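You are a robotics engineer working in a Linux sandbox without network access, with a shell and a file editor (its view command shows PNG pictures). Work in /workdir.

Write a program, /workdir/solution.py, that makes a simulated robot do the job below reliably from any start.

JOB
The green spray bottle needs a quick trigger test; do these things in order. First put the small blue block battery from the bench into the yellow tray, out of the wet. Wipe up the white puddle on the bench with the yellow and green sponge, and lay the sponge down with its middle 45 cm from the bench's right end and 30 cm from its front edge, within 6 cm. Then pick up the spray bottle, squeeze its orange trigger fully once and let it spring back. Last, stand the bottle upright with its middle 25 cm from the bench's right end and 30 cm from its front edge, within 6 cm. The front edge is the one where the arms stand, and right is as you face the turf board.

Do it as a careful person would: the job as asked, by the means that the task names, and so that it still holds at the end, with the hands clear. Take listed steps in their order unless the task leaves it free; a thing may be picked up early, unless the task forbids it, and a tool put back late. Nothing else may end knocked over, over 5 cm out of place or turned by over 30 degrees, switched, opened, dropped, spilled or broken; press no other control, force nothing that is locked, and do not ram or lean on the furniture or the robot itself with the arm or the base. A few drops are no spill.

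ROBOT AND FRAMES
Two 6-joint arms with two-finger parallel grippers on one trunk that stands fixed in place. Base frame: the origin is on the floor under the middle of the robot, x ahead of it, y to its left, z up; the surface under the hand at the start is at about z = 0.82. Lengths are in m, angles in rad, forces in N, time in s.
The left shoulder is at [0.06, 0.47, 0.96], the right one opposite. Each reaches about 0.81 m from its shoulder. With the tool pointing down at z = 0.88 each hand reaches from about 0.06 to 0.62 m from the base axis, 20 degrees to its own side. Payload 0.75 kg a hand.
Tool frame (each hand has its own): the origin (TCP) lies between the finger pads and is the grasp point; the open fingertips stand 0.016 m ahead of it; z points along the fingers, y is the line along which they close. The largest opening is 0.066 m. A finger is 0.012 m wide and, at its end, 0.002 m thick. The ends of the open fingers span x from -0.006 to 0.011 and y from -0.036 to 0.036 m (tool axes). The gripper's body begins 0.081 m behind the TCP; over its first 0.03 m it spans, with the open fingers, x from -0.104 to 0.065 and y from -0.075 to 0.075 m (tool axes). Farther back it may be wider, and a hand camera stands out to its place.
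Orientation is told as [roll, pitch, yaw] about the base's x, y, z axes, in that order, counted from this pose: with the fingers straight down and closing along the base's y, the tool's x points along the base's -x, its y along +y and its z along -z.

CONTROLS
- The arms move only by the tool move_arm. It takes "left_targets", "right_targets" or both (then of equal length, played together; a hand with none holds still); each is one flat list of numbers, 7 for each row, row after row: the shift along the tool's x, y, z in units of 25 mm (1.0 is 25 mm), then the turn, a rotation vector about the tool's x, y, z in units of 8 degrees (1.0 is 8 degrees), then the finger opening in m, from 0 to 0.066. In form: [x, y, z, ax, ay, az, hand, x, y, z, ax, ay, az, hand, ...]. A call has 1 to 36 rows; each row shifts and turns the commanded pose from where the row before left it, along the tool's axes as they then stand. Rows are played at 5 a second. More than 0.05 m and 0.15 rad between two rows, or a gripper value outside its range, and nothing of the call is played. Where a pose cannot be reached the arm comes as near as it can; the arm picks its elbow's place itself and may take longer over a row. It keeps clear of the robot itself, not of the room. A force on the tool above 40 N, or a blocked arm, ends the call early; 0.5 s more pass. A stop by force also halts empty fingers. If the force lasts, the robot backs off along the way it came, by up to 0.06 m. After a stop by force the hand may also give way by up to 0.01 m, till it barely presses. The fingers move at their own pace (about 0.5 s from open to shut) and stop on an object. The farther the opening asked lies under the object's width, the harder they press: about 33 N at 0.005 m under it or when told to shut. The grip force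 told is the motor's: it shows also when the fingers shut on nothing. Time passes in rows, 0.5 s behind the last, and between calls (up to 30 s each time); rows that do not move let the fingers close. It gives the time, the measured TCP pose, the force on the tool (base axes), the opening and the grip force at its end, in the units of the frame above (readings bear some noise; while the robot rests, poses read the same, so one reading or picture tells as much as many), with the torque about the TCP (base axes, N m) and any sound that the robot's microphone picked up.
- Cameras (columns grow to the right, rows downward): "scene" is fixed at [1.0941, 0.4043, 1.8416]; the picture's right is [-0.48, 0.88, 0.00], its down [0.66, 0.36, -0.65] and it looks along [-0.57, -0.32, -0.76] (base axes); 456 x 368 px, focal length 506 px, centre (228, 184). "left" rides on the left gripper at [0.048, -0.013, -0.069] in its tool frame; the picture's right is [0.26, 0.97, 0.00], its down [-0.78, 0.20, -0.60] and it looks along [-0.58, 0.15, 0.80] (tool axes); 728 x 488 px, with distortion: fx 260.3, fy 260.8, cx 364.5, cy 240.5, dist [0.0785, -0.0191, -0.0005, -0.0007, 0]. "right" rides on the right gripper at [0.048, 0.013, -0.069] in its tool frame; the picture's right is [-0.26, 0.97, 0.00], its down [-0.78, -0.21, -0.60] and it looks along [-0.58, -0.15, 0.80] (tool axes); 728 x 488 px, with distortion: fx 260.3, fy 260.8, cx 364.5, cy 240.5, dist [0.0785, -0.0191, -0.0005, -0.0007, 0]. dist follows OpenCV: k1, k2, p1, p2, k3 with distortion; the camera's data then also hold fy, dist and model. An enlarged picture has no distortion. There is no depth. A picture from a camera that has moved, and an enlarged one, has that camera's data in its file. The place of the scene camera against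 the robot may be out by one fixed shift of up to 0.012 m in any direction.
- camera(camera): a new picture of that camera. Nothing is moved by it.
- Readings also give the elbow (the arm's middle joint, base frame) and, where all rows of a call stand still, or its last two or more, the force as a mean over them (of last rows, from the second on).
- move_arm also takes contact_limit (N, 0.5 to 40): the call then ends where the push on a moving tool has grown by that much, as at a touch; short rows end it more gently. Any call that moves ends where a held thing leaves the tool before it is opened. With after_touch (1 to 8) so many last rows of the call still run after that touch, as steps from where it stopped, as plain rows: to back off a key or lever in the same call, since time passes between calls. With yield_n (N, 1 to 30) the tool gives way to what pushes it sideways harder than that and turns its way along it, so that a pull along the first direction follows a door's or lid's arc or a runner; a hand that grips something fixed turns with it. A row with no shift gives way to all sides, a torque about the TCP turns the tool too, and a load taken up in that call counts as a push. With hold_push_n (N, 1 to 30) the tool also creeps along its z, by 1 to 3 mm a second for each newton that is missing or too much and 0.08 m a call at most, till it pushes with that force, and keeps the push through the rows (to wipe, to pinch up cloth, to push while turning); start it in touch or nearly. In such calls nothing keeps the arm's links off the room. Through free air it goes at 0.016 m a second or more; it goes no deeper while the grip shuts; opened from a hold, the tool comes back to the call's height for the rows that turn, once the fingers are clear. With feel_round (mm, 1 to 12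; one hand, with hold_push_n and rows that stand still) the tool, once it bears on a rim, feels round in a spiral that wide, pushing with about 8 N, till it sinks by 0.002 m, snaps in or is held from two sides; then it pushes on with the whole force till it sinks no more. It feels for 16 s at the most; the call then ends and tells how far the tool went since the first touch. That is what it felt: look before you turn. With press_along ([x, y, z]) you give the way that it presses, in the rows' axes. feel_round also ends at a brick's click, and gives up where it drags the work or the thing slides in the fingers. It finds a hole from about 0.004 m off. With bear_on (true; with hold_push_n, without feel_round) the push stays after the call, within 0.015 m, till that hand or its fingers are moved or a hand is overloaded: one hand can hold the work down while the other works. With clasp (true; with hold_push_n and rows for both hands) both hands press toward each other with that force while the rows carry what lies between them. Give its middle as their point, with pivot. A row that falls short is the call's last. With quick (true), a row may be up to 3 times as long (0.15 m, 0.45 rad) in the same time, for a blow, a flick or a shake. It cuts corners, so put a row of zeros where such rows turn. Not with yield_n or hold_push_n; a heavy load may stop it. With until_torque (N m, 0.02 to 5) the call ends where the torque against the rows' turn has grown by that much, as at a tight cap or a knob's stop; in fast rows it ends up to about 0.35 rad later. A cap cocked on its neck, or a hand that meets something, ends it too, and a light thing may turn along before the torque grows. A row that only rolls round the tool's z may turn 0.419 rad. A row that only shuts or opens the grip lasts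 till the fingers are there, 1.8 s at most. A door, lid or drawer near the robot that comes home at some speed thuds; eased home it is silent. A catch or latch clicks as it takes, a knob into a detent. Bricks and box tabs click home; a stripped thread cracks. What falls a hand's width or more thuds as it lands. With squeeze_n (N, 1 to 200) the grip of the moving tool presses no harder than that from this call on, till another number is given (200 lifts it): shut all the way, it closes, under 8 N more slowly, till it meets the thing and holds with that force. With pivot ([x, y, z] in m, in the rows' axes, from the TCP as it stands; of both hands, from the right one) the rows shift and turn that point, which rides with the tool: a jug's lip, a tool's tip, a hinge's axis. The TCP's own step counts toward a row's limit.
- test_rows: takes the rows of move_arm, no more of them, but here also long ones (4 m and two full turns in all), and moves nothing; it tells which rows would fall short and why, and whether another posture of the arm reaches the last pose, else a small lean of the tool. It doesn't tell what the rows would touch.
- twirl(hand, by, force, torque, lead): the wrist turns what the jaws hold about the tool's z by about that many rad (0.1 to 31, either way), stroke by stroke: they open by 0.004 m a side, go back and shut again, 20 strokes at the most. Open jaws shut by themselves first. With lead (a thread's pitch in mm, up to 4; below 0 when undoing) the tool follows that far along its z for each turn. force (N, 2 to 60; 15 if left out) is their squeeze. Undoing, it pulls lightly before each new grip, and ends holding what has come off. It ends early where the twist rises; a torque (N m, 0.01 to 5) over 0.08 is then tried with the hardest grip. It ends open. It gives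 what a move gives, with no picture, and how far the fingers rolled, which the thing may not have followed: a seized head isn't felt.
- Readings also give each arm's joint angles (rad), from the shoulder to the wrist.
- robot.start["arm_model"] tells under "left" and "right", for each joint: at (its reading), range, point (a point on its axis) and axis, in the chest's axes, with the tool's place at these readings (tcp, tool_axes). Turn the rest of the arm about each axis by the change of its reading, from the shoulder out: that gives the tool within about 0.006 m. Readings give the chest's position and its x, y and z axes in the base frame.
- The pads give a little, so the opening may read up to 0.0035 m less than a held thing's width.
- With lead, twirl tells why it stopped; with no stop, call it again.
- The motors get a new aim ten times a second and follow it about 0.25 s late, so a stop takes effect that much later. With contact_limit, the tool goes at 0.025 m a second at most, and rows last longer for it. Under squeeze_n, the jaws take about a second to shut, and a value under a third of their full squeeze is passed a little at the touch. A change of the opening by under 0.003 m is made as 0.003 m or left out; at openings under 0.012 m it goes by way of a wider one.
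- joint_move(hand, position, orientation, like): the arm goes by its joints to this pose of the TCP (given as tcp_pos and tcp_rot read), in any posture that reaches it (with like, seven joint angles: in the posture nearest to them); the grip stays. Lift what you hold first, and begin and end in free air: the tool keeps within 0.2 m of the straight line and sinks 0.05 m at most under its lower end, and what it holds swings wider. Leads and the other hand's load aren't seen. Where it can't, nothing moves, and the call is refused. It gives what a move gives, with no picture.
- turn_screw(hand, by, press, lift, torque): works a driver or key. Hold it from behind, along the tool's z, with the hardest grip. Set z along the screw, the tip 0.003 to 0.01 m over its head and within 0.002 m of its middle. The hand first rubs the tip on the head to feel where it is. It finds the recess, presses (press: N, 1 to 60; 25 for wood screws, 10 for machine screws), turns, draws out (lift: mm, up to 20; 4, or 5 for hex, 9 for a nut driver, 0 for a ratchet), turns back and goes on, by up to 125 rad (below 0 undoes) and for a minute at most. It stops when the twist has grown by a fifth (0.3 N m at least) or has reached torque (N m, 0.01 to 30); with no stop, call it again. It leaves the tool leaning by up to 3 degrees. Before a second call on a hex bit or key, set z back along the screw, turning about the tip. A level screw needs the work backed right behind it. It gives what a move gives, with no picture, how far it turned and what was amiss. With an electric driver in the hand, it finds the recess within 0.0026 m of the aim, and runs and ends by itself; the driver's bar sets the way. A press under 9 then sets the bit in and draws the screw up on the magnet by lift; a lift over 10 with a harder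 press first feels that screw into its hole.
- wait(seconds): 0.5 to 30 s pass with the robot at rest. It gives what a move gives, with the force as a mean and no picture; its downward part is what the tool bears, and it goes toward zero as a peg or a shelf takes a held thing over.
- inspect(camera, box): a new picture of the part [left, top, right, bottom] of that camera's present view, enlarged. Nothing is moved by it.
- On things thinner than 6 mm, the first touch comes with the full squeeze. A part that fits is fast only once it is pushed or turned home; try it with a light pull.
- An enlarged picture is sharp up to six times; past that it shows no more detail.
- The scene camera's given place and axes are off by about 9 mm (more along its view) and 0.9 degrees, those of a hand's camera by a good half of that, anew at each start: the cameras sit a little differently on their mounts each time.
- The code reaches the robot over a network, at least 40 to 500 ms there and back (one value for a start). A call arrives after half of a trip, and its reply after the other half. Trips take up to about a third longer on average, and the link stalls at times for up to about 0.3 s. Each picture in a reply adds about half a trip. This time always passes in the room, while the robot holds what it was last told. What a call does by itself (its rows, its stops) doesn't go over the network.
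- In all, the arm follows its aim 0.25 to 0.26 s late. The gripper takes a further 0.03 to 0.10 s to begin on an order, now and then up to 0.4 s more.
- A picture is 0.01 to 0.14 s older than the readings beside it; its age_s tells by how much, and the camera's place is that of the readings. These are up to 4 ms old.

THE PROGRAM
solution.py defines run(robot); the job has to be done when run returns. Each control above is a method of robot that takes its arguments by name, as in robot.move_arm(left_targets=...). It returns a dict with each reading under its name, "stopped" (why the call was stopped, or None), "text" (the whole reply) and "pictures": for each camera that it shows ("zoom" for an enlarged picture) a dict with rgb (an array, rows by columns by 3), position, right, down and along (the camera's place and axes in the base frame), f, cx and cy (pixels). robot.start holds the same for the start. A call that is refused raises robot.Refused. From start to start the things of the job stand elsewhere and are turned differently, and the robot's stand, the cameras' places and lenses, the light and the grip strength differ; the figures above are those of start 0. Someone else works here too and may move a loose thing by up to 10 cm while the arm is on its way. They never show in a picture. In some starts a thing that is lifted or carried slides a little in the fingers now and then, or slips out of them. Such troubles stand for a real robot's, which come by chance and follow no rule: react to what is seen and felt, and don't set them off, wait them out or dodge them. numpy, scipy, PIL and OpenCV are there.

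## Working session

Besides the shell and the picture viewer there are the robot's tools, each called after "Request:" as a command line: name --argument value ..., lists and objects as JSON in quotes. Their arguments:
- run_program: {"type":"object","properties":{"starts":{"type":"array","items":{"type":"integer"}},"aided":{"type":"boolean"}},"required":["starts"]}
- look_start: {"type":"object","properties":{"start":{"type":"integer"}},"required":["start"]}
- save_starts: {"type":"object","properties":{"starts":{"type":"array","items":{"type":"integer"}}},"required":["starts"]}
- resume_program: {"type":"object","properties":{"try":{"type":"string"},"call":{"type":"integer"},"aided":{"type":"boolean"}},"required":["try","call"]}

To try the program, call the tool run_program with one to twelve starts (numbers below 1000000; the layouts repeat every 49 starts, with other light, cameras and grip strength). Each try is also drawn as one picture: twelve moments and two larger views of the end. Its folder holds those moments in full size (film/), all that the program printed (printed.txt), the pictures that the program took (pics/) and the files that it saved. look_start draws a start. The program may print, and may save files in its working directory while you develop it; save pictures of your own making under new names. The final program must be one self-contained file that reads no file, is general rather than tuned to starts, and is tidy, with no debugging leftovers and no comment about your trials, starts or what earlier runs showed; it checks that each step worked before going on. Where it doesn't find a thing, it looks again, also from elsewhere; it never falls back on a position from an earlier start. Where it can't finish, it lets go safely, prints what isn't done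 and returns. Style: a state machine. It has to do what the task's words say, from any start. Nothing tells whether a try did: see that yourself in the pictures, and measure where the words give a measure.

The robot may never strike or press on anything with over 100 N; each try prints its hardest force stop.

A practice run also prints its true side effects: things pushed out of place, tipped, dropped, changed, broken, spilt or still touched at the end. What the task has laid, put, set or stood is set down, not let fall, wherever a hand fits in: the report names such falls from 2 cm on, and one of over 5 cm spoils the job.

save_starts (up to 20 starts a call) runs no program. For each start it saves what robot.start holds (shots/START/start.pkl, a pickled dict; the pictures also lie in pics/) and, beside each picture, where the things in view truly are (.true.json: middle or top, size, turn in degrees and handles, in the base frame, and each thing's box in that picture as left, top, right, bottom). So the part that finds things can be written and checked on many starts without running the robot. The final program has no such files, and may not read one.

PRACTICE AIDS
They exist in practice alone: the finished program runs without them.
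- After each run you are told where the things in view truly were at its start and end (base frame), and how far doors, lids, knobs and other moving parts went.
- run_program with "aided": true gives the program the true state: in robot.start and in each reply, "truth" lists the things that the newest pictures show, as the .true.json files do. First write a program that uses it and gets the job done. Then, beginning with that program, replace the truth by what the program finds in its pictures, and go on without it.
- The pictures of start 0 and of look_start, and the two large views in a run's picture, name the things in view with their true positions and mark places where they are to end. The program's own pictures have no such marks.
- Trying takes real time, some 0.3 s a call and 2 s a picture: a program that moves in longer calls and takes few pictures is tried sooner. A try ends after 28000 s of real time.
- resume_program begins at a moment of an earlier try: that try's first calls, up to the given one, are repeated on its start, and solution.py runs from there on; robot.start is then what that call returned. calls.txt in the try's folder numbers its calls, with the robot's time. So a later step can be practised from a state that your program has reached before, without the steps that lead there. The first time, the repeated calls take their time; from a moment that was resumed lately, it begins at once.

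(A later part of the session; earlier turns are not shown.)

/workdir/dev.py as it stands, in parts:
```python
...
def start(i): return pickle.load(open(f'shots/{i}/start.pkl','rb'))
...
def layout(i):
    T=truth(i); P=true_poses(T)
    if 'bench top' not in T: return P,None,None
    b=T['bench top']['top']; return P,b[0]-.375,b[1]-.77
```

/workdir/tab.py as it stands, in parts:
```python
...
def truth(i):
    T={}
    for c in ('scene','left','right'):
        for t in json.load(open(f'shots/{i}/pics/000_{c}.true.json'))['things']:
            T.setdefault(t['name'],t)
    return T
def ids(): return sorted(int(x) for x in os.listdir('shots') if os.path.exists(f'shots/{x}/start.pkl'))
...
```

```bash
cd /workdir && cat build.sh harness.py rec.py dev.py pics.py
```

```text
#!/bin/sh
cd /workdir; cat src/*.py > sol.py

# ======== development harness
import pickle as _pk, time as _tm
_LOG=[]
def note(*a): open('log.txt','a').write(' '.join(str(np.round(x,4)) if isinstance(x,(np.ndarray,float)) else str(x) for x in a)+'\n')
class _Rec:
    def __init__(s,r): s._r=r; s.start=r.start; s.Refused=r.Refused; s._keep('start',{},r.start)
    def _keep(s,name,kw,rep):
        rep=dict(rep); rep['pictures']={k:{**p,'rgb':cv2.imencode('.png',np.ascontiguousarray(p['rgb']))[1]} for k,p in rep.get('pictures',{}).items()}
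        _LOG.append((name,kw,rep))
    def __getattr__(s,name):
        def call(**kw):
            rep=getattr(s._r,name)(**kw); s._keep(name,kw,rep)
            if name!='camera' and name!='inspect':
                h='left' if 'left_targets' in kw or kw.get('hand')=='left' else 'right'
                extra=[l for l in rep['text'].split('\n') if not l.startswith(('left_','right_','time','chest')) and 'joints allow' not in l]
                note(f'  #{len(_LOG)-1}',rep['time'],h[0],len(kw.get(h+'_targets',[]))//7,{k:v for k,v in kw.items() if 'targets' not in k} or '',rep[h+'_tcp_pos'],'F',rep[h+'_ft_force'],'w',rep[h+'_grip_width'],rep[h+'_gripper_force'],extra or '')
            else: note(f'  #{len(_LOG)-1}',name,kw)
            return rep
        return call
_run=run
def run(robot):
    try: _run(_Rec(robot))
    finally: _pk.dump(_LOG,open('rec.pkl','wb')); note('cpu',_tm.process_time())
import pickle, cv2, numpy as np
def load(run):
    L=pickle.load(open(f'runs/{run}/rec.pkl','rb'))
    for _,_,rep in L:
        for p in rep['pictures'].values(): p['rgb']=cv2.imdecode(p['rgb'],1)
    return L
import pickle, json, os, sys, time, numpy as np, cv2
import sol
from sol import *
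from mont import mont
from tab import truth, ids
np.set_printoptions(precision=4,suppress=True,linewidth=170)
def start(i): return pickle.load(open(f'shots/{i}/start.pkl','rb'))
def tcp(r,h): return Pose(r[h+'_tcp_pos'],Rotation.from_euler('xyz',r[h+'_tcp_rot']).as_matrix()@TOOL_DOWN)
def draw(im,view,shape,rel,col=(255,0,255),k=1):
    for _,_,at,_ in outline_points(view,shape,rel):
        for u,v in at:
            x,y=int(round((u+.5)*k-.5)),int(round((v+.5)*k-.5))
            if 0<=y<im.shape[0] and 0<=x<im.shape[1]: im[y:y+(1 if k<2 else 2),x:x+(1 if k<2 else 2)]=col
def img(view,k=1,gamma=1):
    im=(255*(np.clip(view.rgb,0,255)/255)**gamma).astype('u1')
    return cv2.resize(im,None,fx=k,fy=k,interpolation=cv2.INTER_CUBIC) if k!=1 else im
def true_poses(T):
    P={}
    for n,k in (('block battery','battery'),('samples tray','tray'),('sponge','sponge'),('small spray bottle','bottle')):
        if n not in T: continue
        t=T[n]; x,y=t['centre'][:2]
        if k=='sponge':
            c=np.array(t['corners'])[:,:2]; e=[c[1]-c[0]+c[2]-c[3],c[2]-c[1]+c[3]-c[0]]; e=max(e,key=np.linalg.norm); yaw=np.arctan2(e[1],e[0])
        else: yaw=np.radians(t['yaw']+{'battery':90,'tray':0,'bottle':180}[k])
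        if k=='bottle': x,y=np.array([x,y])-0.0095*heading(yaw)[:2]
        P[k]=Pose.on_bench(x,y,yaw)
    return P
SH={'battery':BATTERY,'tray':TRAY,'sponge':SPONGE,'bottle':BOTTLE}
def calib(v,tool,opening=OPEN):
    m=tool.inverse()*v.camera
    pl=lambda x: Pose(m.p+x[:3],turn(x[3:])@m.R).inverse()
    sh=fingers(opening)[::2]
    x,sc,n=fit_edges(v,sh,pl,[.005]*3+[.006]*3,(30,20,12,6,4,4))
    return pl(x).inverse(),sc
def true_tool(v,tool,mount,P,opening=OPEN,x0=None):
    """arm error from the true things"""
    v.hide(fingers(opening),mount.inverse(),3)
    shape=[(c,P[k](pts)) for k in P for c,pts in SH[k]]
    pl=lambda x:(Pose(tool.p+x[:3],turn(x[3:])@tool.R)*mount).inverse()
    x,sc,n=fit_edges(v,shape,pl,[.008]*3+[.06]*3,(35,30,25,20,12,8,6,4,4),x0)
    return x,sc,n,shape,pl(x)
def layout(i):
    T=truth(i); P=true_poses(T)
    if 'bench top' not in T: return P,None,None
    b=T['bench top']['top']; return P,b[0]-.375,b[1]-.77
import sys
from mont import *
from rec import load
import cv2
run=sys.argv[1]; L=load(run)
k=float(sys.argv[3]) if len(sys.argv)>3 else .5; cols=int(sys.argv[4]) if len(sys.argv)>4 else 4
sel=[]
for s in sys.argv[2].split(','):
    a=s.split('-'); sel+=range(int(a[0]),min(int(a[-1])+1,len(L)))
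P=[(f'{n} {c}',p['rgb']) for n in sel for c,p in L[n][2]['pictures'].items()]
mont([cv2.resize(im,None,fx=k*488/im.shape[0],fy=k*488/im.shape[0],interpolation=cv2.INTER_AREA) for _,im in P],cols,'v/z.png',[n for n,_ in P])
```

```bash
cd /workdir && cat body_bottle.py body_sponge.py; ls runs; ls shots | tr '\n' ' '
```

```text
def P(x,y,z,az,lean): return Pose([x,y,z],tool_axes(np.radians(az),np.radians(lean)))
def locate(H,shape,guess,radius,yaws,tilt=0.03):
    v=H.look(); best=None; tool=H.pose
    for pose in search_bench(v,shape,guess.p,radius,yaws):
        def parts(x): return nudged(tool,np.array([0,0,x[3],x[4],x[5],0])),Pose.on_bench(pose.p[0]+x[0],pose.p[1]+x[1],pose.yaw+x[2])
        def place(x):
            t,o=parts(x); return (t*H.mount).inverse()*o
        x=fit_one(v,shape,place,[.02,.02,.3,.005,tilt,tilt],(20,14,10,6,4,4))
        sc=edge_support(v,shape,place(x))
        if best is None or sc[1]>best[0][1]: best=(sc,x,parts(x)[1])
    sc,x,o=best; H.offset[2]+=x[3]; H.tilt=turn_vector(turn([x[4],x[5],0])@turn(H.tilt))
    note('locate',sc,o.p,np.degrees(o.yaw),'dz',H.offset[2],'tilt',np.degrees(H.tilt))
    return o
def held(H,guess,radius):
    v=H.look(); anchor=guess([0,0,.17])
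    f=slide(v,BOTTLE,[guess],anchor,radius)
    d=v.camera.inverse()(anchor)[2]; pt=v.camera(np.r_[(f[0][2]-v.centre)/v.focal,1]*d)
    at=Pose(pt,guess.R); off=Pose([0,0,-.17],np.eye(3))
    place=lambda x: v.camera.inverse()*nudged(at,x)*off
    x=fit_one(v,BOTTLE,place,[.01]*3+[.06]*3,(20,14,10,6,4,4))
    o=nudged(at,x)*off
    note('held',edge_support(v,BOTTLE,place(x)),'moved',(o([0,0,.17])-anchor)*1000,np.degrees(turn_vector(o.R@guess.R.T)),'in tool',H.pose.inverse()(o([0.0145,0,.16]))*1000)
    import pickle; pickle.dump((place(x).p,place(x).R),open(f'rel{len(_LOG)-1}.pkl','wb'))
    return o
def run(robot):
    L=Hand(robot,'left'); R=Hand(robot,'right')
    T={t['name']:t for t in robot.start['truth']}; t=T['small spray bottle']
    yaw=np.radians(t['yaw']+180); c=np.array(t['centre'])-.0095*heading(yaw); B=Pose.on_bench(c[0],c[1],yaw)
    R.move(R.read.shifted([0,0,max(0,1.12-R.read.p[2])]))
    L.move(L.read.shifted([0,0,.03]),P(.3,.4,1.0,-20,0)); note(L.find_mount(),L.mount.p)
    G=Pose([0,0,.207],tool_axes(0,np.radians(30))).backed(.008)
    R.move((B*G).backed(.09)); note(R.find_mount(),R.mount.p)
    B=locate(R,BOTTLE,B,.04,yaw+np.radians([-15,0,15]),.05)
    R.settle((B*G).backed(.05),tries=1)
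    B=locate(R,BOTTLE,B,.02,[B.yaw])
    R.settle((B*G),tries=3); note('err',(R.pose.p-(B*G).p)*1000)
    B=locate(R,BOTTLE,B,.02,[B.yaw])
    R.grip(0.0); R.grip(0.0); R.picture()
    G=B.inverse()*R.pose
    R.settle((B*G).shifted([0,0,.045]),tries=2,tolerance=.004); R.picture()
    S=Pose([.39,-.04,.865],turn_z(np.radians(28)))
    R.settle(S*G,tries=2,tolerance=.004,pace=.02); R.picture()
    B=R.pose*G.inverse()
    PIN=Pose([.0155,0,.1625],tool_axes(-np.pi/2,np.pi/2)).backed(.004)
    w=(B*PIN).backed(.12)
    L.swing(w); note('joints',L.reply['left_joint angles'])
    B=held(L,B,.04)
    for back in (.07,.045,.028):
        L.settle((B*PIN).backed(back),tries=1); note('err',L.pose.R.T@(L.pose.p-(B*PIN).backed(back).p)*1000)
        B=held(L,B,.01)
    robot.inspect(camera='left',box=[200,100,528,320])
    L.settle((B*PIN).backed(.028),tries=2); note('err',L.pose.R.T@(L.pose.p-(B*PIN).backed(.028).p)*1000)
    L.settle((B*PIN),tries=1,pace=.006); note('err',L.pose.R.T@(L.pose.p-(B*PIN).p)*1000)
    B=held(L,B,.01)
    L.grip(0.0); L.grip(0.0); L.picture(); robot.camera(camera='scene')
    L.grip(OPEN); L.grip(OPEN); B=held(L,B,.01)
    L.settle(L.pose.backed(.05),tries=1); L.move(L.pose.backed(.08)); L.swing(P(.3,.4,1.0,-20,0)); note('joints',L.reply['left_joint angles'])
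    R.picture()
    R.settle(R.pose.shifted([0,0,-.045]),tries=1,pace=.006); R.grip(OPEN); R.move(R.pose.backed(.06))

def P(x,y,z,az,lean): return Pose([x,y,z],tool_axes(np.radians(az),np.radians(lean)))
def locate(H,shape,guess,radius,yaws,tilt=0.03):
    v=H.look(); best=None; tool=H.pose
    for pose in search_bench(v,shape,guess.p,radius,yaws):
        def parts(x): return nudged(tool,np.array([0,0,x[3],x[4],x[5],0])),Pose.on_bench(pose.p[0]+x[0],pose.p[1]+x[1],pose.yaw+x[2])
        def place(x):
            t,o=parts(x); return (t*H.mount).inverse()*o
        x=fit_one(v,shape,place,[.02,.02,.3,.005,tilt,tilt],(20,14,10,6,4,4))
        sc=edge_support(v,shape,place(x))
        if best is None or sc[1]>best[0][1]: best=(sc,x,parts(x)[1])
    sc,x,o=best; H.offset[2]+=x[3]; H.tilt=turn_vector(turn([x[4],x[5],0])@turn(H.tilt))
    note('locate',sc,o.p,np.degrees(o.yaw),'dz',H.offset[2],'tilt',np.degrees(H.tilt))
    return o
def held(H,guess,radius):
    v=H.look(); anchor=guess([0,0,.17])
    f=slide(v,BOTTLE,[guess],anchor,radius)
    d=v.camera.inverse()(anchor)[2]; pt=v.camera(np.r_[(f[0][2]-v.centre)/v.focal,1]*d)
    at=Pose(pt,guess.R); off=Pose([0,0,-.17],np.eye(3))
    place=lambda x: v.camera.inverse()*nudged(at,x)*off
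    x=fit_one(v,BOTTLE,place,[.01]*3+[.06]*3,(20,14,10,6,4,4))
    o=nudged(at,x)*off
    note('held',edge_support(v,BOTTLE,place(x)),'moved',(o([0,0,.17])-anchor)*1000,np.degrees(turn_vector(o.R@guess.R.T)),'in tool',H.pose.inverse()(o([0.0145,0,.16]))*1000)
    import pickle; pickle.dump((place(x).p,place(x).R),open(f'rel{len(_LOG)-1}.pkl','wb'))
    return o

def wet(H):
    v=H.look(); xs,ys=np.meshgrid(np.arange(.25,.6,.004),np.arange(-.2,.12,.004),indexing='ij')
    px=v.project(np.dstack([xs,ys,0*xs+BENCH_Z])); w=(sample(v.colour['white'],px)*sample(v.seen,px,True)>.5).astype('u1')
    n,lab,st,_=cv2.connectedComponentsWithStats(w); k=1+np.argmax(st[1:,4])
    pts=np.c_[xs[lab==k],ys[lab==k]]; note('wet',len(pts),pts.mean(0),pts.min(0),pts.max(0)); return pts

def zoom(robot,p,r=30):
    u,v=View(robot.start['pictures']['scene']).project(p); robot.inspect(camera='scene',box=[int(u-r*1.24),int(v-r),int(u+r*1.24),int(v+r)])
def run(robot):
    L=Hand(robot,'left'); R=Hand(robot,'right')
    T={t['name']:t for t in robot.start['truth']}
    R.move(R.read.shifted([0,0,max(0,1.12-R.read.p[2])]),P(.22,-.42,1.12,20,0))
    L.move(L.read.shifted([0,0,.03]),P(.3,.25,1.0,-20,0)); note(L.find_mount(),L.mount.p)
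    t=T['sponge']; c=np.array(t['corners'])[:,:2]; e=max([c[1]-c[0]+c[2]-c[3],c[2]-c[1]+c[3]-c[0]],key=np.linalg.norm)
    SP=Pose.on_bench(*t['centre'][:2],np.arctan2(e[1],e[0]))
    SP=locate(L,SPONGE,SP,.04,[SP.yaw],.05)


    def free(SP):
        v=L.look(); pl=lambda x:v.camera.inverse()*nudged(SP,x)
        x=fit_one(v,SPONGE,pl,[.005]*3+[.06]*3,(14,10,6,4,4)); o=nudged(SP,x)
        note('free',edge_support(v,SPONGE,pl(x)),'moved',SP.R.T@x[:3]*1000,np.degrees(SP.R.T@x[3:]),'top in tool',L.pose.inverse()(o([0,0,.03]))*1000)
    def to(g,tol=.0012,**kw):
        for t in range(3):
            L.creep(g,**kw); e=L.pose.p-g.p
            if np.abs(e).max()<tol: break
        note('err',t,SP.R.T@e*1000)
    for side,lean,shut,dy,dz in ((1,30,.044,0,0),(-1,30,.044,0,0),(1,15,.044,0,0),(-1,25,.044,0,-.003),(1,25,.044,0,.003),(-1,25,.044,0,-.006)):
        note('=====',side,lean,shut,dz)
        az=0; L.opening=OPEN
        A=tool_axes(wrap(az-SP.yaw)-wrap(az-SP.yaw,np.pi),np.radians(lean)); across=A[:,1]*side; along=cross(across,UP)
        def at(roll,out,height):
            Rr=turn(along*np.radians(roll))@A
            tip=-across*(.033+out)+[0,0,height]
            return Pose(tip-Rr@[.0074,-side*.033,.0176],Rr)
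        L.move(SP*at(8,.004,.11)); SP=locate(L,SPONGE,SP,.05,SP.yaw+np.radians([-20,0,20]),.02)
        L.creep(SP*at(8,.004,.06),pace=.012); SP=locate(L,SPONGE,SP,.02,[SP.yaw],.02)
        L.creep(SP*at(8,.004,.038),pace=.008); SP=locate(L,SPONGE,SP,.02,[SP.yaw],.02)
        to(SP*at(8,.004,.026+dz))
        to(SP*at(8,-.003,.026+dz),.002); L.picture()
        to(SP*at(7,-.005,.014+dz),.01); SP=SP.shifted(.005*SP.R@across); free(SP)
        to(SP*at(0,0,.009),.01); free(SP)
        L.grip(shut); G=SP.inverse()*L.pose
        L.move(L.pose.shifted([0,0,.07])); L.move(L.pose.shifted([0.05,0,0]),L.pose); L.picture()
        L.creep(SP*G,pace=.015); L.grip(OPEN); L.creep(L.pose.shifted([0,0,.04]),pace=.01); free(SP)
004_start32
004_start41
005_start41
006_start11
006_start4
007_start11
007_start4
008_start4
009_start4
010_start4
011_start4
012_start4
013_start11
014_start4
0 1 10 11 12 13 14 15 16 17 18 19 2 20 21 22 23 24 25 26 27 28 29 3 31 32 33 34 35 36 37 38 39 4 40 41 42 43 44 45 46 47 48 5 50 51 6 7 79 8 9 
```

View /workdir/start0/pics/000_scene.png

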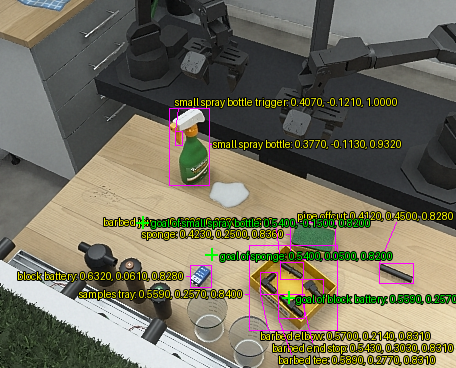

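```bash
cd /workdir && ./build.sh && cat tab.py mont.py && python3 -c "
from dev import *
for i in ids:
    if i>48 and i not in (79,): continue
    P,f,r=layout(i)
    s=start(i)
    print(i,'f/r',None if f is None else (round(f,3),round(r,3)),' '.join(f'{k[:3]}({p.p[0]:.2f},{p.p[1]:.2f},{np.degrees(p.yaw):.0f})' for k,p in P.items()),'L',np.round(s['left_tcp_pos'],2),'R',np.round(s['right_tcp_pos'],2))
T=truth(4)
for k,t in T.items(): print(k,{a:b for a,b in t.items() if a in('centre','top','size','yaw')})
"
```

```text
import json,glob,pickle,os,numpy as np
def truth(i):
    T={}
    for c in ('scene','left','right'):
        for t in json.load(open(f'shots/{i}/pics/000_{c}.true.json'))['things']:
            T.setdefault(t['name'],t)
    return T
def ids(): return sorted(int(x) for x in os.listdir('shots') if os.path.exists(f'shots/{x}/start.pkl'))
if __name__=='__main__':
  names=set()
  for i in ids():
    T=truth(i); names|=set(T)
    s=pickle.load(open(f'shots/{i}/start.pkl','rb'))
    g=lambda n:(T[n]['centre'][:2],T[n].get('yaw')) if n in T else None
    b=T.get('bench top')
    print(i,'bat',g('block battery'),'tray',g('samples tray'),'sp',g('sponge')[0] if g('sponge') else None,'bot',g('small spray bottle'),'bench',(b['top'],b['size'],b['yaw']) if b else None)
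  print(names)
import sys, pickle, numpy as np
from PIL import Image, ImageDraw
def mont(ims, cols, out, labels=None):
    w=max(i.shape[1] for i in ims); h=max(i.shape[0] for i in ims)
    rows=(len(ims)+cols-1)//cols
    M=Image.new('RGB',(w*cols,h*rows))
    d=ImageDraw.Draw(M)
    for k,i in enumerate(ims):
        M.paste(Image.fromarray(i),((k%cols)*w,(k//cols)*h))
        if labels: d.text(((k%cols)*w+3,(k//cols)*h+3),str(labels[k]),fill=(255,255,0))
    M.save(out)
if __name__=='__main__':
    a,b=int(sys.argv[1]),int(sys.argv[2]); cam=sys.argv[3]
    ims=[pickle.load(open(f'shots/{i}/start.pkl','rb'))['pictures'][cam]['rgb'] for i in range(a,b)]
    mont(ims,int(sys.argv[4]),sys.argv[5],list(range(a,b)))Traceback (most recent call last):
  File "<string>", line 3, in <module>
    for i in ids:
             ^^^
TypeError: 'function' object is not iterable
```

```bash
cd /workdir && python3 -c "
from dev import *
for i in ids():
    if i>48 and i not in (79,): continue
    P,f,r=layout(i)
    s=start(i)
    print(i,'f/r',None if f is None else (round(f,3),round(r,3)),' '.join(f'{k[:3]}({p.p[0]:.2f},{p.p[1]:.2f},{np.degrees(p.yaw):.0f})' for k,p in P.items()),'L',np.round(s['left_tcp_pos'],2).tolist(),'R',np.round(s['right_tcp_pos'],2).tolist())
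T=truth(4)
for k,t in T.items(): print(k,{a:b for a,b in t.items() if a in('centre','top','size','yaw')})
"
```

```text
0 f/r (0.24, -0.4) bat(0.63,0.06,-7) tra(0.56,0.26,73) spo(0.42,0.25,101) bot(0.37,-0.11,-14) L [0.31, 0.16, 1.05] R [0.28, -0.09, 1.07]
1 f/r (0.24, -0.4) bat(0.57,0.20,97) tra(0.52,0.31,174) spo(0.28,0.14,-161) bot(0.46,-0.25,-137) L [0.32, 0.72, 1.09] R [0.31, -0.16, 1.07]
2 f/r (0.24, -0.4) bat(0.59,0.17,-6) tra(0.56,0.32,-78) spo(0.40,0.20,169) bot(0.29,-0.20,-170) L [0.37, 0.2, 1.05] R [0.34, -0.11, 1.05]
3 f/r (0.24, -0.3) bat(0.65,0.14,-111) tra(0.58,0.44,77) spo(0.35,0.33,170) bot(0.33,-0.16,86) L [0.35, 0.23, 1.09] R [0.28, -0.08, 1.12]
4 f/r (0.24, -0.45) bat(0.51,0.03,119) tra(0.57,0.20,-117) spo(0.33,0.14,177) bot(0.28,-0.22,7) L [0.33, 0.12, 1.05] R [0.26, -0.12, 1.09]
5 f/r (0.19, -0.4) bat(0.56,-0.01,-5) tra(0.52,0.26,57) spo(0.32,0.20,-122) bot(0.36,-0.15,165) L [0.33, 0.13, 1.05] R [0.4, -0.13, 1.05]
6 f/r (0.24, -0.4) bat(0.58,-0.00,-32) tra(0.58,0.31,-151) spo(0.36,0.22,-158) bot(0.38,-0.12,-178) L [0.33, 0.13, 1.05] R [0.33, -0.12, 1.05]
7 f/r (0.29, -0.4) bat(0.60,-0.02,126) tra(0.59,0.37,49) spo(0.37,0.20,159) bot(0.39,-0.18,-113) L [0.32, 0.15, 1.05] R [0.27, -0.11, 1.09]
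8 f/r (0.19, -0.4) bat(0.45,0.18,60) tra(0.44,0.32,-175) spo(0.34,0.12,100) bot(0.25,-0.25,-21) L [0.33, 0.13, 1.05] R [0.31, -0.17, 1.08]
9 f/r (0.24, -0.35) bat(0.49,0.14,-94) tra(0.55,0.30,-170) spo(0.37,0.27,-136) bot(0.35,-0.12,-82) L [0.34, 0.24, 1.1] R [0.4, -0.13, 1.04]
10 f/r (0.24, -0.4) bat(0.58,-0.03,-159) tra(0.59,0.34,81) spo(0.44,0.28,149) bot(0.43,-0.26,180) L [0.32, 0.15, 1.05] R [0.31, -0.17, 1.05]
11 f/r (0.24, -0.4) bat(0.61,0.12,-54) tra(0.56,0.28,-40) spo(0.28,0.16,143) bot(0.29,-0.08,-87) L [0.31, 0.17, 1.12] R [0.34, -0.08, 1.04]
12 f/r (0.19, -0.35) bat(0.55,0.01,101) tra(0.47,0.37,12) spo(0.37,0.21,-135) bot(0.29,-0.08,111) L [0.36, 0.21, 1.05] R [0.27, -0.1, 1.09]
13 f/r (0.24, -0.5) bat(0.60,-0.06,142) tra(0.51,0.23,178) spo(0.29,0.12,93) bot(0.38,-0.22,132) L [0.28, 0.08, 1.09] R [0.3, -0.19, 1.05]
14 f/r (0.24, -0.5) bat(0.66,-0.10,-2) tra(0.54,0.27,38) spo(0.32,0.13,-91) bot(0.30,-0.25,177) L [0.34, 0.11, 1.04] R [0.35, -0.23, 1.07]
15 f/r (0.24, -0.4) bat(0.49,0.14,-163) tra(0.56,0.27,0) spo(0.32,0.17,-96) bot(0.44,-0.20,126) L [0.27, 0.11, 1.1] R [0.32, -0.15, 1.05]
16 f/r (0.24, -0.4) bat(0.52,0.11,83) tra(0.59,0.24,101) spo(0.30,0.20,-162) bot(0.33,-0.22,97) L [0.33, 0.72, 1.08] R [0.27, -0.1, 1.08]
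17 f/r None bat(0.52,-0.09,71) tra(0.51,0.28,-57) spo(0.41,0.10,177) bot(0.45,-0.28,174) L [0.28, 0.06, 1.04] R [0.31, -0.17, 1.09]
18 f/r None bat(0.53,-0.01,7) tra(0.48,0.31,149) spo(0.30,0.12,-106) bot(0.25,-0.15,73) L [0.33, 0.13, 1.05] R [0.32, -0.14, 1.05]
19 f/r (0.24, -0.4) bat(0.61,0.10,-10) tra(0.54,0.30,-157) spo(0.35,0.25,-122) bot(0.34,-0.20,127) L [0.31, 0.16, 1.08] R [0.34, -0.1, 1.05]
20 f/r (0.24, -0.5) bat(0.58,-0.06,-112) tra(0.58,0.25,-3) spo(0.44,0.09,-119) bot(0.28,-0.26,-99) L [0.37, 0.67, 1.03] R [0.29, -0.21, 1.15]
21 f/r (0.29, -0.35) bat(0.62,0.18,-179) tra(0.64,0.39,80) spo(0.36,0.17,122) bot(0.40,-0.11,-8) L [0.38, 0.24, 1.05] R [0.28, -0.08, 1.08]
22 f/r (0.24, -0.45) bat(0.51,0.00,-37) tra(0.52,0.26,11) spo(0.29,0.14,-103) bot(0.33,-0.29,-173) L [0.33, 0.12, 1.05] R [0.37, -0.2, 1.05]
23 f/r (0.24, -0.35) bat(0.63,0.10,0) tra(0.58,0.38,-126) spo(0.37,0.32,171) bot(0.28,-0.04,-95) L [0.33, 0.26, 1.05] R [0.29, -0.05, 1.08]
24 f/r None bat(0.54,-0.08,136) tra(0.55,0.30,-88) spo(0.30,0.15,170) bot(0.45,-0.33,-50) L [0.34, 0.1, 1.04] R [0.26, -0.13, 1.11]
25 f/r (0.19, -0.4) bat(0.60,0.10,119) tra(0.47,0.21,-103) spo(0.30,0.25,135) bot(0.31,-0.16,125) L [0.31, 0.17, 1.05] R [0.38, -0.17, 1.05]
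26 f/r (0.24, -0.35) bat(0.62,0.10,174) tra(0.55,0.25,-156) spo(0.37,0.20,155) bot(0.35,-0.24,-150) L [0.32, 0.73, 1.08] R [0.34, -0.1, 1.04]
27 f/r (0.24, -0.4) bat(0.63,0.05,115) tra(0.54,0.23,-95) spo(0.28,0.21,-113) bot(0.38,-0.23,151) L [0.32, 0.16, 1.05] R [0.27, -0.11, 1.1]
28 f/r (0.19, -0.4) bat(0.44,-0.07,-83) tra(0.51,0.26,130) spo(0.32,0.26,169) bot(0.37,-0.14,-175) L [0.19, 0.47, 0.91] R [0.32, -0.14, 1.06]
29 f/r (0.24, -0.4) bat(0.55,-0.05,51) tra(0.54,0.36,-74) spo(0.47,0.14,-157) bot(0.42,-0.11,-104) L [0.27, 0.1, 1.08] R [0.27, -0.11, 1.08]
31 f/r (0.24, -0.45) bat(0.57,-0.03,-82) tra(0.53,0.25,22) spo(0.31,0.06,-160) bot(0.29,-0.21,-84) L [0.28, 0.07, 1.05] R [0.29, -0.2, 1.1]
32 f/r (0.24, -0.4) bat(0.63,0.07,67) tra(0.51,0.34,-2) spo(0.28,0.12,-173) bot(0.46,-0.22,-113) L [0.33, 0.12, 1.05] R [0.31, -0.17, 1.12]
33 f/r (0.24, -0.45) bat(0.54,0.01,148) tra(0.58,0.28,-104) spo(0.38,0.24,160) bot(0.32,-0.25,43) L [0.34, 0.11, 1.05] R [0.26, -0.12, 1.1]
34 f/r (0.29, -0.35) bat(0.64,0.11,-71) tra(0.57,0.34,35) spo(0.41,0.31,108) bot(0.49,-0.07,-67) L [0.37, 0.2, 1.05] R [0.28, -0.06, 1.05]
35 f/r (0.29, -0.45) bat(0.62,-0.12,-29) tra(0.63,0.27,143) spo(0.35,0.07,132) bot(0.46,-0.21,81) L [0.33, 0.13, 1.04] R [0.29, -0.2, 1.13]
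36 f/r None bat(0.51,0.03,53) tra(0.44,0.26,11) spo(0.25,0.22,-174) bot(0.32,-0.28,127) L [0.33, 0.14, 1.05] R [0.31, -0.18, 1.08]
37 f/r (0.24, -0.5) bat(0.66,-0.10,0) tra(0.48,0.21,-168) spo(0.28,0.06,-164) bot(0.27,-0.29,31) L [0.29, 0.05, 1.08] R [0.35, -0.23, 1.07]
38 f/r (0.24, -0.4) bat(0.57,0.02,-21) tra(0.53,0.32,-61) spo(0.34,0.17,156) bot(0.37,-0.28,-140) L [0.34, 0.71, 1.07] R [0.31, -0.17, 1.09]
39 f/r (0.29, -0.4) bat(0.65,0.08,8) tra(0.54,0.34,0) spo(0.33,0.22,134) bot(0.45,-0.15,-131) L [0.3, 0.18, 1.07] R [0.34, -0.09, 1.04]
40 f/r None bat(0.63,0.12,49) tra(0.56,0.37,76) spo(0.43,0.18,-135) bot(0.28,-0.10,-20) L [0.29, 0.75, 1.08] R [0.41, -0.1, 1.04]
41 f/r (0.29, -0.4) bat(0.54,-0.03,-77) tra(0.62,0.26,-73) spo(0.47,0.23,-175) bot(0.42,-0.14,99) L [0.27, 0.1, 1.08] R [0.33, -0.12, 1.05]
42 f/r (0.19, -0.45) bat(0.54,-0.04,84) tra(0.48,0.16,106) spo(0.32,0.13,-142) bot(0.39,-0.17,-93) L [0.28, 0.06, 1.05] R [0.32, -0.16, 1.05]
43 f/r (0.24, -0.4) bat(0.49,-0.05,-76) tra(0.49,0.34,-116) spo(0.29,0.19,-159) bot(0.32,-0.24,152) L [0.33, 0.14, 1.05] R [0.32, -0.14, 1.05]
44 f/r (0.19, -0.4) bat(0.56,0.11,48) tra(0.55,0.28,83) spo(0.40,0.22,-124) bot(0.28,-0.23,162) L [0.36, 0.21, 1.05] R [0.33, -0.14, 1.05]
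45 f/r (0.24, -0.4) bat(0.54,0.08,91) tra(0.54,0.35,124) spo(0.35,0.17,177) bot(0.40,-0.11,-140) L [0.27, 0.11, 1.1] R [0.28, -0.08, 1.1]
46 f/r (0.24, -0.35) bat(0.61,0.18,170) tra(0.55,0.38,-27) spo(0.37,0.29,176) bot(0.35,-0.07,-148) L [0.44, 0.33, 1.05] R [0.28, -0.08, 1.08]
47 f/r (0.29, -0.4) bat(0.65,0.10,124) tra(0.57,0.23,-90) spo(0.41,0.28,-169) bot(0.51,-0.22,111) L [0.31, 0.17, 1.07] R [0.34, -0.11, 1.05]
48 f/r (0.24, -0.35) bat(0.62,0.23,84) tra(0.52,0.40,-141) spo(0.32,0.23,149) bot(0.43,-0.09,-98) L [0.38, 0.26, 1.05] R [0.28, -0.06, 1.05]
79 f/r (0.24, -0.45) bat(0.50,0.06,107) tra(0.51,0.26,-14) spo(0.37,0.09,167) bot(0.35,-0.27,30) L [0.28, 0.07, 1.05] R [0.32, -0.15, 1.05]
block battery {'centre': [0.509, 0.033, 0.828], 'size': [0.026, 0.048, 0.017], 'yaw': 29.0}
samples tray {'centre': [0.566, 0.203, 0.84], 'size': [0.15, 0.12, 0.04], 'yaw': -117.0}
sponge {'centre': [0.325, 0.137, 0.836]}
bench top {'top': [0.615, 0.32, 0.82], 'size': [1.48, 0.25], 'yaw': -90.0}
small spray bottle trigger {'centre': [0.322, -0.219, 1.0]}
small spray bottle {'centre': [0.291, -0.223, 0.932], 'size': [0.099, 0.052, 0.225], 'yaw': -173.0}
barbed tee {'centre': [0.533, 0.189, 0.831], 'size': [0.064, 0.04, 0.016], 'yaw': -117.0}
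barbed end stop {'centre': [0.574, 0.155, 0.831], 'size': [0.05, 0.026, 0.016], 'yaw': -127.0}
barbed elbow {'centre': [0.563, 0.247, 0.831], 'size': [0.04, 0.04, 0.016], 'yaw': -117.0}
pipe offcut {'centre': [0.406, 0.4, 0.828], 'size': [0.075, 0.016, 0.016], 'yaw': -90.0}
barbed joiner {'centre': [0.608, 0.215, 0.831], 'size': [0.056, 0.016, 0.016], 'yaw': -109.0}
catch cup {'centre': [0.721, 0.09, 0.868], 'size': [0.08, 0.078, 0.095], 'yaw': -90.0}
```

```bash
cd /workdir && python3 mont.py 12 21 scene 3 v/a.png && ls runs/010_start4 runs/010_start4/pics | head -50 && cat runs/010_start4/log.txt | cut -c1-200 | head -70
```

```text
runs/010_start4:
calls.txt
film
film.png
log.txt
pics
printed.txt
rec.pkl
solution.py

runs/010_start4/pics:
000_left.json
000_left.png
000_right.json
000_right.png
000_scene.json
000_scene.png
003_left.json
003_left.png
004_left.json
004_left.png
007_left.json
007_left.png
010_left.json
010_left.png
013_left.json
013_left.png
015_left.json
015_left.png
018_left.json
018_left.png
020_left.json
020_left.png
021_zoom.json
021_zoom.png
024_left.json
024_left.png
027_left.json
027_left.png
029_left.json
029_left.png
032_left.json
032_left.png
034_left.json
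034_left.png
037_left.json
037_left.png
040_left.json
040_left.png
042_left.json
  #1 2.8 r 10  [0.2204, -0.4176, 1.1165] F [9.0, 3.4, 7.8] w 0.066 0.0 
  #2 4.7 l 6  [0.3013, 0.2482, 0.9981] F [9.4, -11.2, 3.0] w 0.066 0.1 
  #3 camera {'camera': 'left'}
True [ 0.0458 -0.0136 -0.0683]
  #4 camera {'camera': 'left'}
locate (0.9788732394366197, 139) [0.3245 0.1506 0.82  ] 172.7684 dz 0.0003 tilt [-2.1915  1.0262  0.    ]
  #5 8.1 l 9  [0.5057, 0.0401, 0.924] F [-19.3, 17.9, -4.4] w 0.0499 0.1 
  #6 camera {'camera': 'left'}
locate (0.9680851063829787, 91) [0.5176 0.0336 0.82  ] 115.3812 dz 0.0139 tilt [-2.2762e+00  9.7370e-01 -1.8000e-03]
  #7 10.4 l 6  [0.5149, 0.0364, 0.8569] F [-12.7, 11.6, 1.9] w 0.0499 0.1 
  #8 camera {'camera': 'left'}
locate (0.7622950819672131, 93) [0.5132 0.0296 0.82  ] 114.4069 dz 0.0106 tilt [-2.4383e+00  1.0363e+00 -1.9000e-03]
  #9 12.2 l 3  [0.5142, 0.0353, 0.8333] F [3.8, -2.7, 4.7] w 0.0499 0.0 
  #10 13.1 l 1  [0.5141, 0.0353, 0.8324] F [-2.9, 4.9, 6.7] w 0.0499 0.1 
err [3.3426 0.2342 2.4294]
  #11 camera {'camera': 'left'}
locate (0.8473282442748091, 111) [0.5126 0.0281 0.82  ] 113.9806 dz 0.0104 tilt [-2.8595  1.0716 -0.005 ]
  #12 14.9 l 2  [0.5141, 0.0354, 0.8322] F [-5.1, 5.8, 4.6] w 0.0252 33.3 
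  #13 camera {'camera': 'left'}
  #14 16.7 l 3  [0.5127, 0.0383, 0.8933] F [7.1, -7.3, -6.6] w 0.0252 33.0 
  #15 camera {'camera': 'left'}
  #16 19.4 l 8  [0.5734, 0.2037, 0.9269] F [-25.3, 8.6, -4.3] w 0.0252 32.6 
  #17 camera {'camera': 'left'}
locate (0.8647058823529412, 147) [0.5622 0.1999 0.82  ] -119.9897 dz 0.0119 tilt [-5.0661e+00  2.2078e+00  2.8000e-03]
  #18 inspect {'camera': 'left', 'box': [150, 30, 578, 320]}
  #19 21.9 l 5  [0.5688, 0.2044, 0.8711] F [11.8, -4.7, 4.0] w 0.0252 33.5 
  #20 camera {'camera': 'left'}
locate (1.0, 106) [0.5659 0.2031 0.82  ] -121.0757 dz 0.008 tilt [-4.8048  1.5873 -0.0196]
  #21 23.8 l 4  [0.5707, 0.205, 0.8443] F [-4.8, 1.5, 3.0] w 0.0252 32.4 
  #22 24.8 l 1  [0.5719, 0.2066, 0.8365] F [-27.0, 9.8, 0.5] w 0.0252 33.1 
err [-0.5619  0.0573 -3.0927]
  #23 camera {'camera': 'left'}
  #24 26.5 l 2  [0.5734, 0.2058, 0.8366] F [2.4, -2.2, 3.1] w 0.0351 0.0 
  #25 camera {'camera': 'left'}
  #26 28.2 l 3  [0.5709, 0.2049, 0.9115] F [-6.9, 2.8, -5.6] w 0.0351 0.1 
  #27 camera {'camera': 'left'}
  #28 32.8 l 17  [0.3105, 0.1533, 0.9352] F [-1.9, 9.2, -4.0] w 0.066 0.1 
  #29 camera {'camera': 'left'}
locate (1.0, 142) [0.3294 0.1329 0.82  ] 172.607 dz -0.0091 tilt [-4.6756  2.3212  0.0129]
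  #30 34.8 l 4  [0.3164, 0.1367, 0.9081] F [-4.9, 10.9, 1.3] w 0.066 0.0 
  #31 camera {'camera': 'left'}
locate (0.9901477832512315, 201) [0.3299 0.1321 0.82  ] 172.7448 dz -0.0076 tilt [-4.6329  2.524   0.0221]
  #32 36.5 l 3  [0.3192, 0.1304, 0.886] F [0.3, -1.0, 6.4] w 0.066 0.2 
  #33 37.4 l 1  [0.3159, 0.1317, 0.8821] F [1.2, -0.7, 4.4] w 0.066 0.1 
  #34 camera {'camera': 'left'}
locate (0.8625429553264605, 251) [0.3292 0.1307 0.82  ] 172.4885 dz -0.006 tilt [-4.4197  2.7592  0.0363]
  #35 39.2 l 3  [0.3159, 0.1326, 0.8515] F [1.6, -1.5, 9.1] w 0.066 0.1 
err [-0.9279  0.1018 -0.9354]
  #36 camera {'camera': 'left'}
locate (0.4684385382059801, 141) [0.3287 0.1382 0.82  ] -172.6227 dz -0.009 tilt [-2.9726  4.4004  0.1345]
  #37 43.8 l 2 {'squeeze_n': 12} [0.3156, 0.134, 0.8489] F [0.4, 1.2, 6.8] w 0.0377 8.0 
  #38 45.0 l 2  [0.3155, 0.1343, 0.8487] F [0.2, 1.2, 7.8] w 0.0348 9.1 
  #39 camera {'camera': 'left'}
  #40 46.5 l 2  [0.3143, 0.1362, 0.8965] F [-0.4, -0.5, -8.4] w 0.0309 6.5 
  #41 camera {'camera': 'left'}
  #42 49.6 r 10  [0.3292, -0.1243, 1.1204] F [-13.8, -17.7, -14.7] w 0.066 0.0 
  #43 camera {'camera': 'right'}
  #44 camera {'camera': 'right'}
wet 408 [ 0.3758 -0.0665] [ 0.33  -0.116] [ 0.418 -0.02 ]
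  #45 53.2 r 10  [0.2233, -0.421, 1.12] F [8.4, 4.4, 7.5] w 0.066 0.1 
  #46 56.8 l 14  [0.302, -0.0531, 0.8927] F [-10.2, 16.8, -1.5] w 0.0179 9.8 
  #47 camera {'camera': 'left'}
  #48 59.3 l 7  [0.303, -0.0577, 0.8545] F [1.3, -2.7, 8.3] w 0.0179 9.6 
  #49 60.4 l 2  [0.3029, -0.0555, 0.8486] F [0.8, -2.9, 11.0] w 0.0182 10.1 
  #50 camera {'camera': 'left'}
trail [-0.0007  0.0068 -0.0177]
  #51 63.4 l 6  [0.3688, -0.0602, 0.843] F [-9.4, 7.7, 10.5] w 0.014 9.2 
z -0.0057
  #52 inspect {'camera': 'scene', 'box': [150, 150, 300, 270]}
  #53 66.3 l 6  [0.4331, -0.0637, 0.8404] F [-17.4, 12.3, 7.5] w 0.0138 9.5 
```

View /workdir/v/a.png

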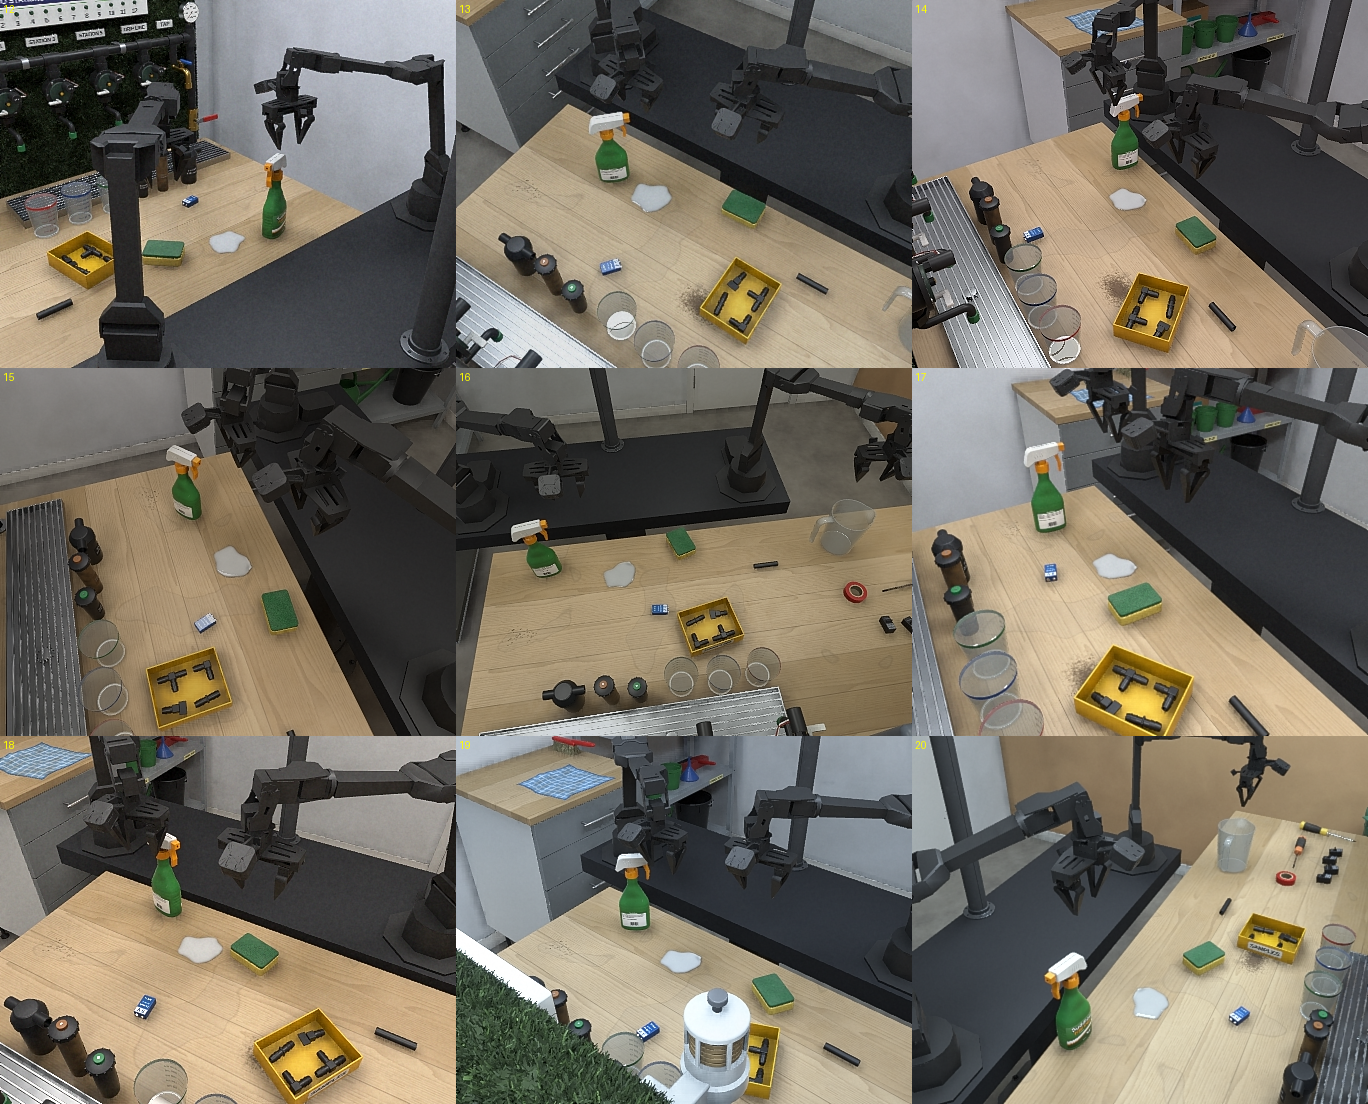

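```bash
cd /workdir && python3 pics.py 010_start4 11,15,17,20,23,27,43,44 0.5 4 && cp v/z.png v/a.png && grep -n camera runs/009_start4/log.txt | tr '\n' ' ' | cut -c1-900; python3 -c "
from dev import *
s=start(4)
for h in ('left','right'): print(np.array(s['arm_model'][h]['range']).tolist())
print(s.keys())"
```

```text
3:  #3 camera {'camera': 'left'} 6:  #5 camera {'camera': 'right'} 8:  #6 camera {'camera': 'right'} 11:  #8 camera {'camera': 'right'} 16:  #11 camera {'camera': 'right'} 20:  #14 camera {'camera': 'right'} 23:  #17 camera {'camera': 'right'} 26:  #20 camera {'camera': 'right'} 29:  #22 camera {'camera': 'left'} 33:  #24 camera {'camera': 'left'} 37:  #26 camera {'camera': 'left'} 41:  #28 camera {'camera': 'left'} 43:  #29 inspect {'camera': 'left', 'box': [200, 100, 528, 320]} 49:  #33 camera {'camera': 'left'} 53:  #36 camera {'camera': 'left'} 54:  #37 camera {'camera': 'scene'} 57:  #40 camera {'camera': 'left'} 63:  #44 camera {'camera': 'right'} 
[[-3.05433, 3.05433], [-1.81514, 1.22173], [0.0, 0.0], [0.03491, 3.10669], [-3.05433, 3.05433], [-1.8326, 2.19911], [-3.05433, 3.05433]]
[[-3.05433, 3.05433], [-1.81514, 1.22173], [0.0, 0.0], [0.03491, 3.10669], [-3.05433, 3.05433], [-1.8326, 2.19911], [-3.05433, 3.05433]]
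dict_keys(['stopped', 'text', 'time', 'left_tcp_pos', 'left_tcp_rot', 'left_ft_force', 'left_ft_torque', 'left_grip_width', 'left_gripper_force', 'left_joint angles', 'left_elbow', 'right_tcp_pos', 'right_tcp_rot', 'right_ft_force', 'right_ft_torque', 'right_grip_width', 'right_gripper_force', 'right_joint angles', 'right_elbow', 'chest position', 'chest axes', 'pictures', 'arm_model'])
```

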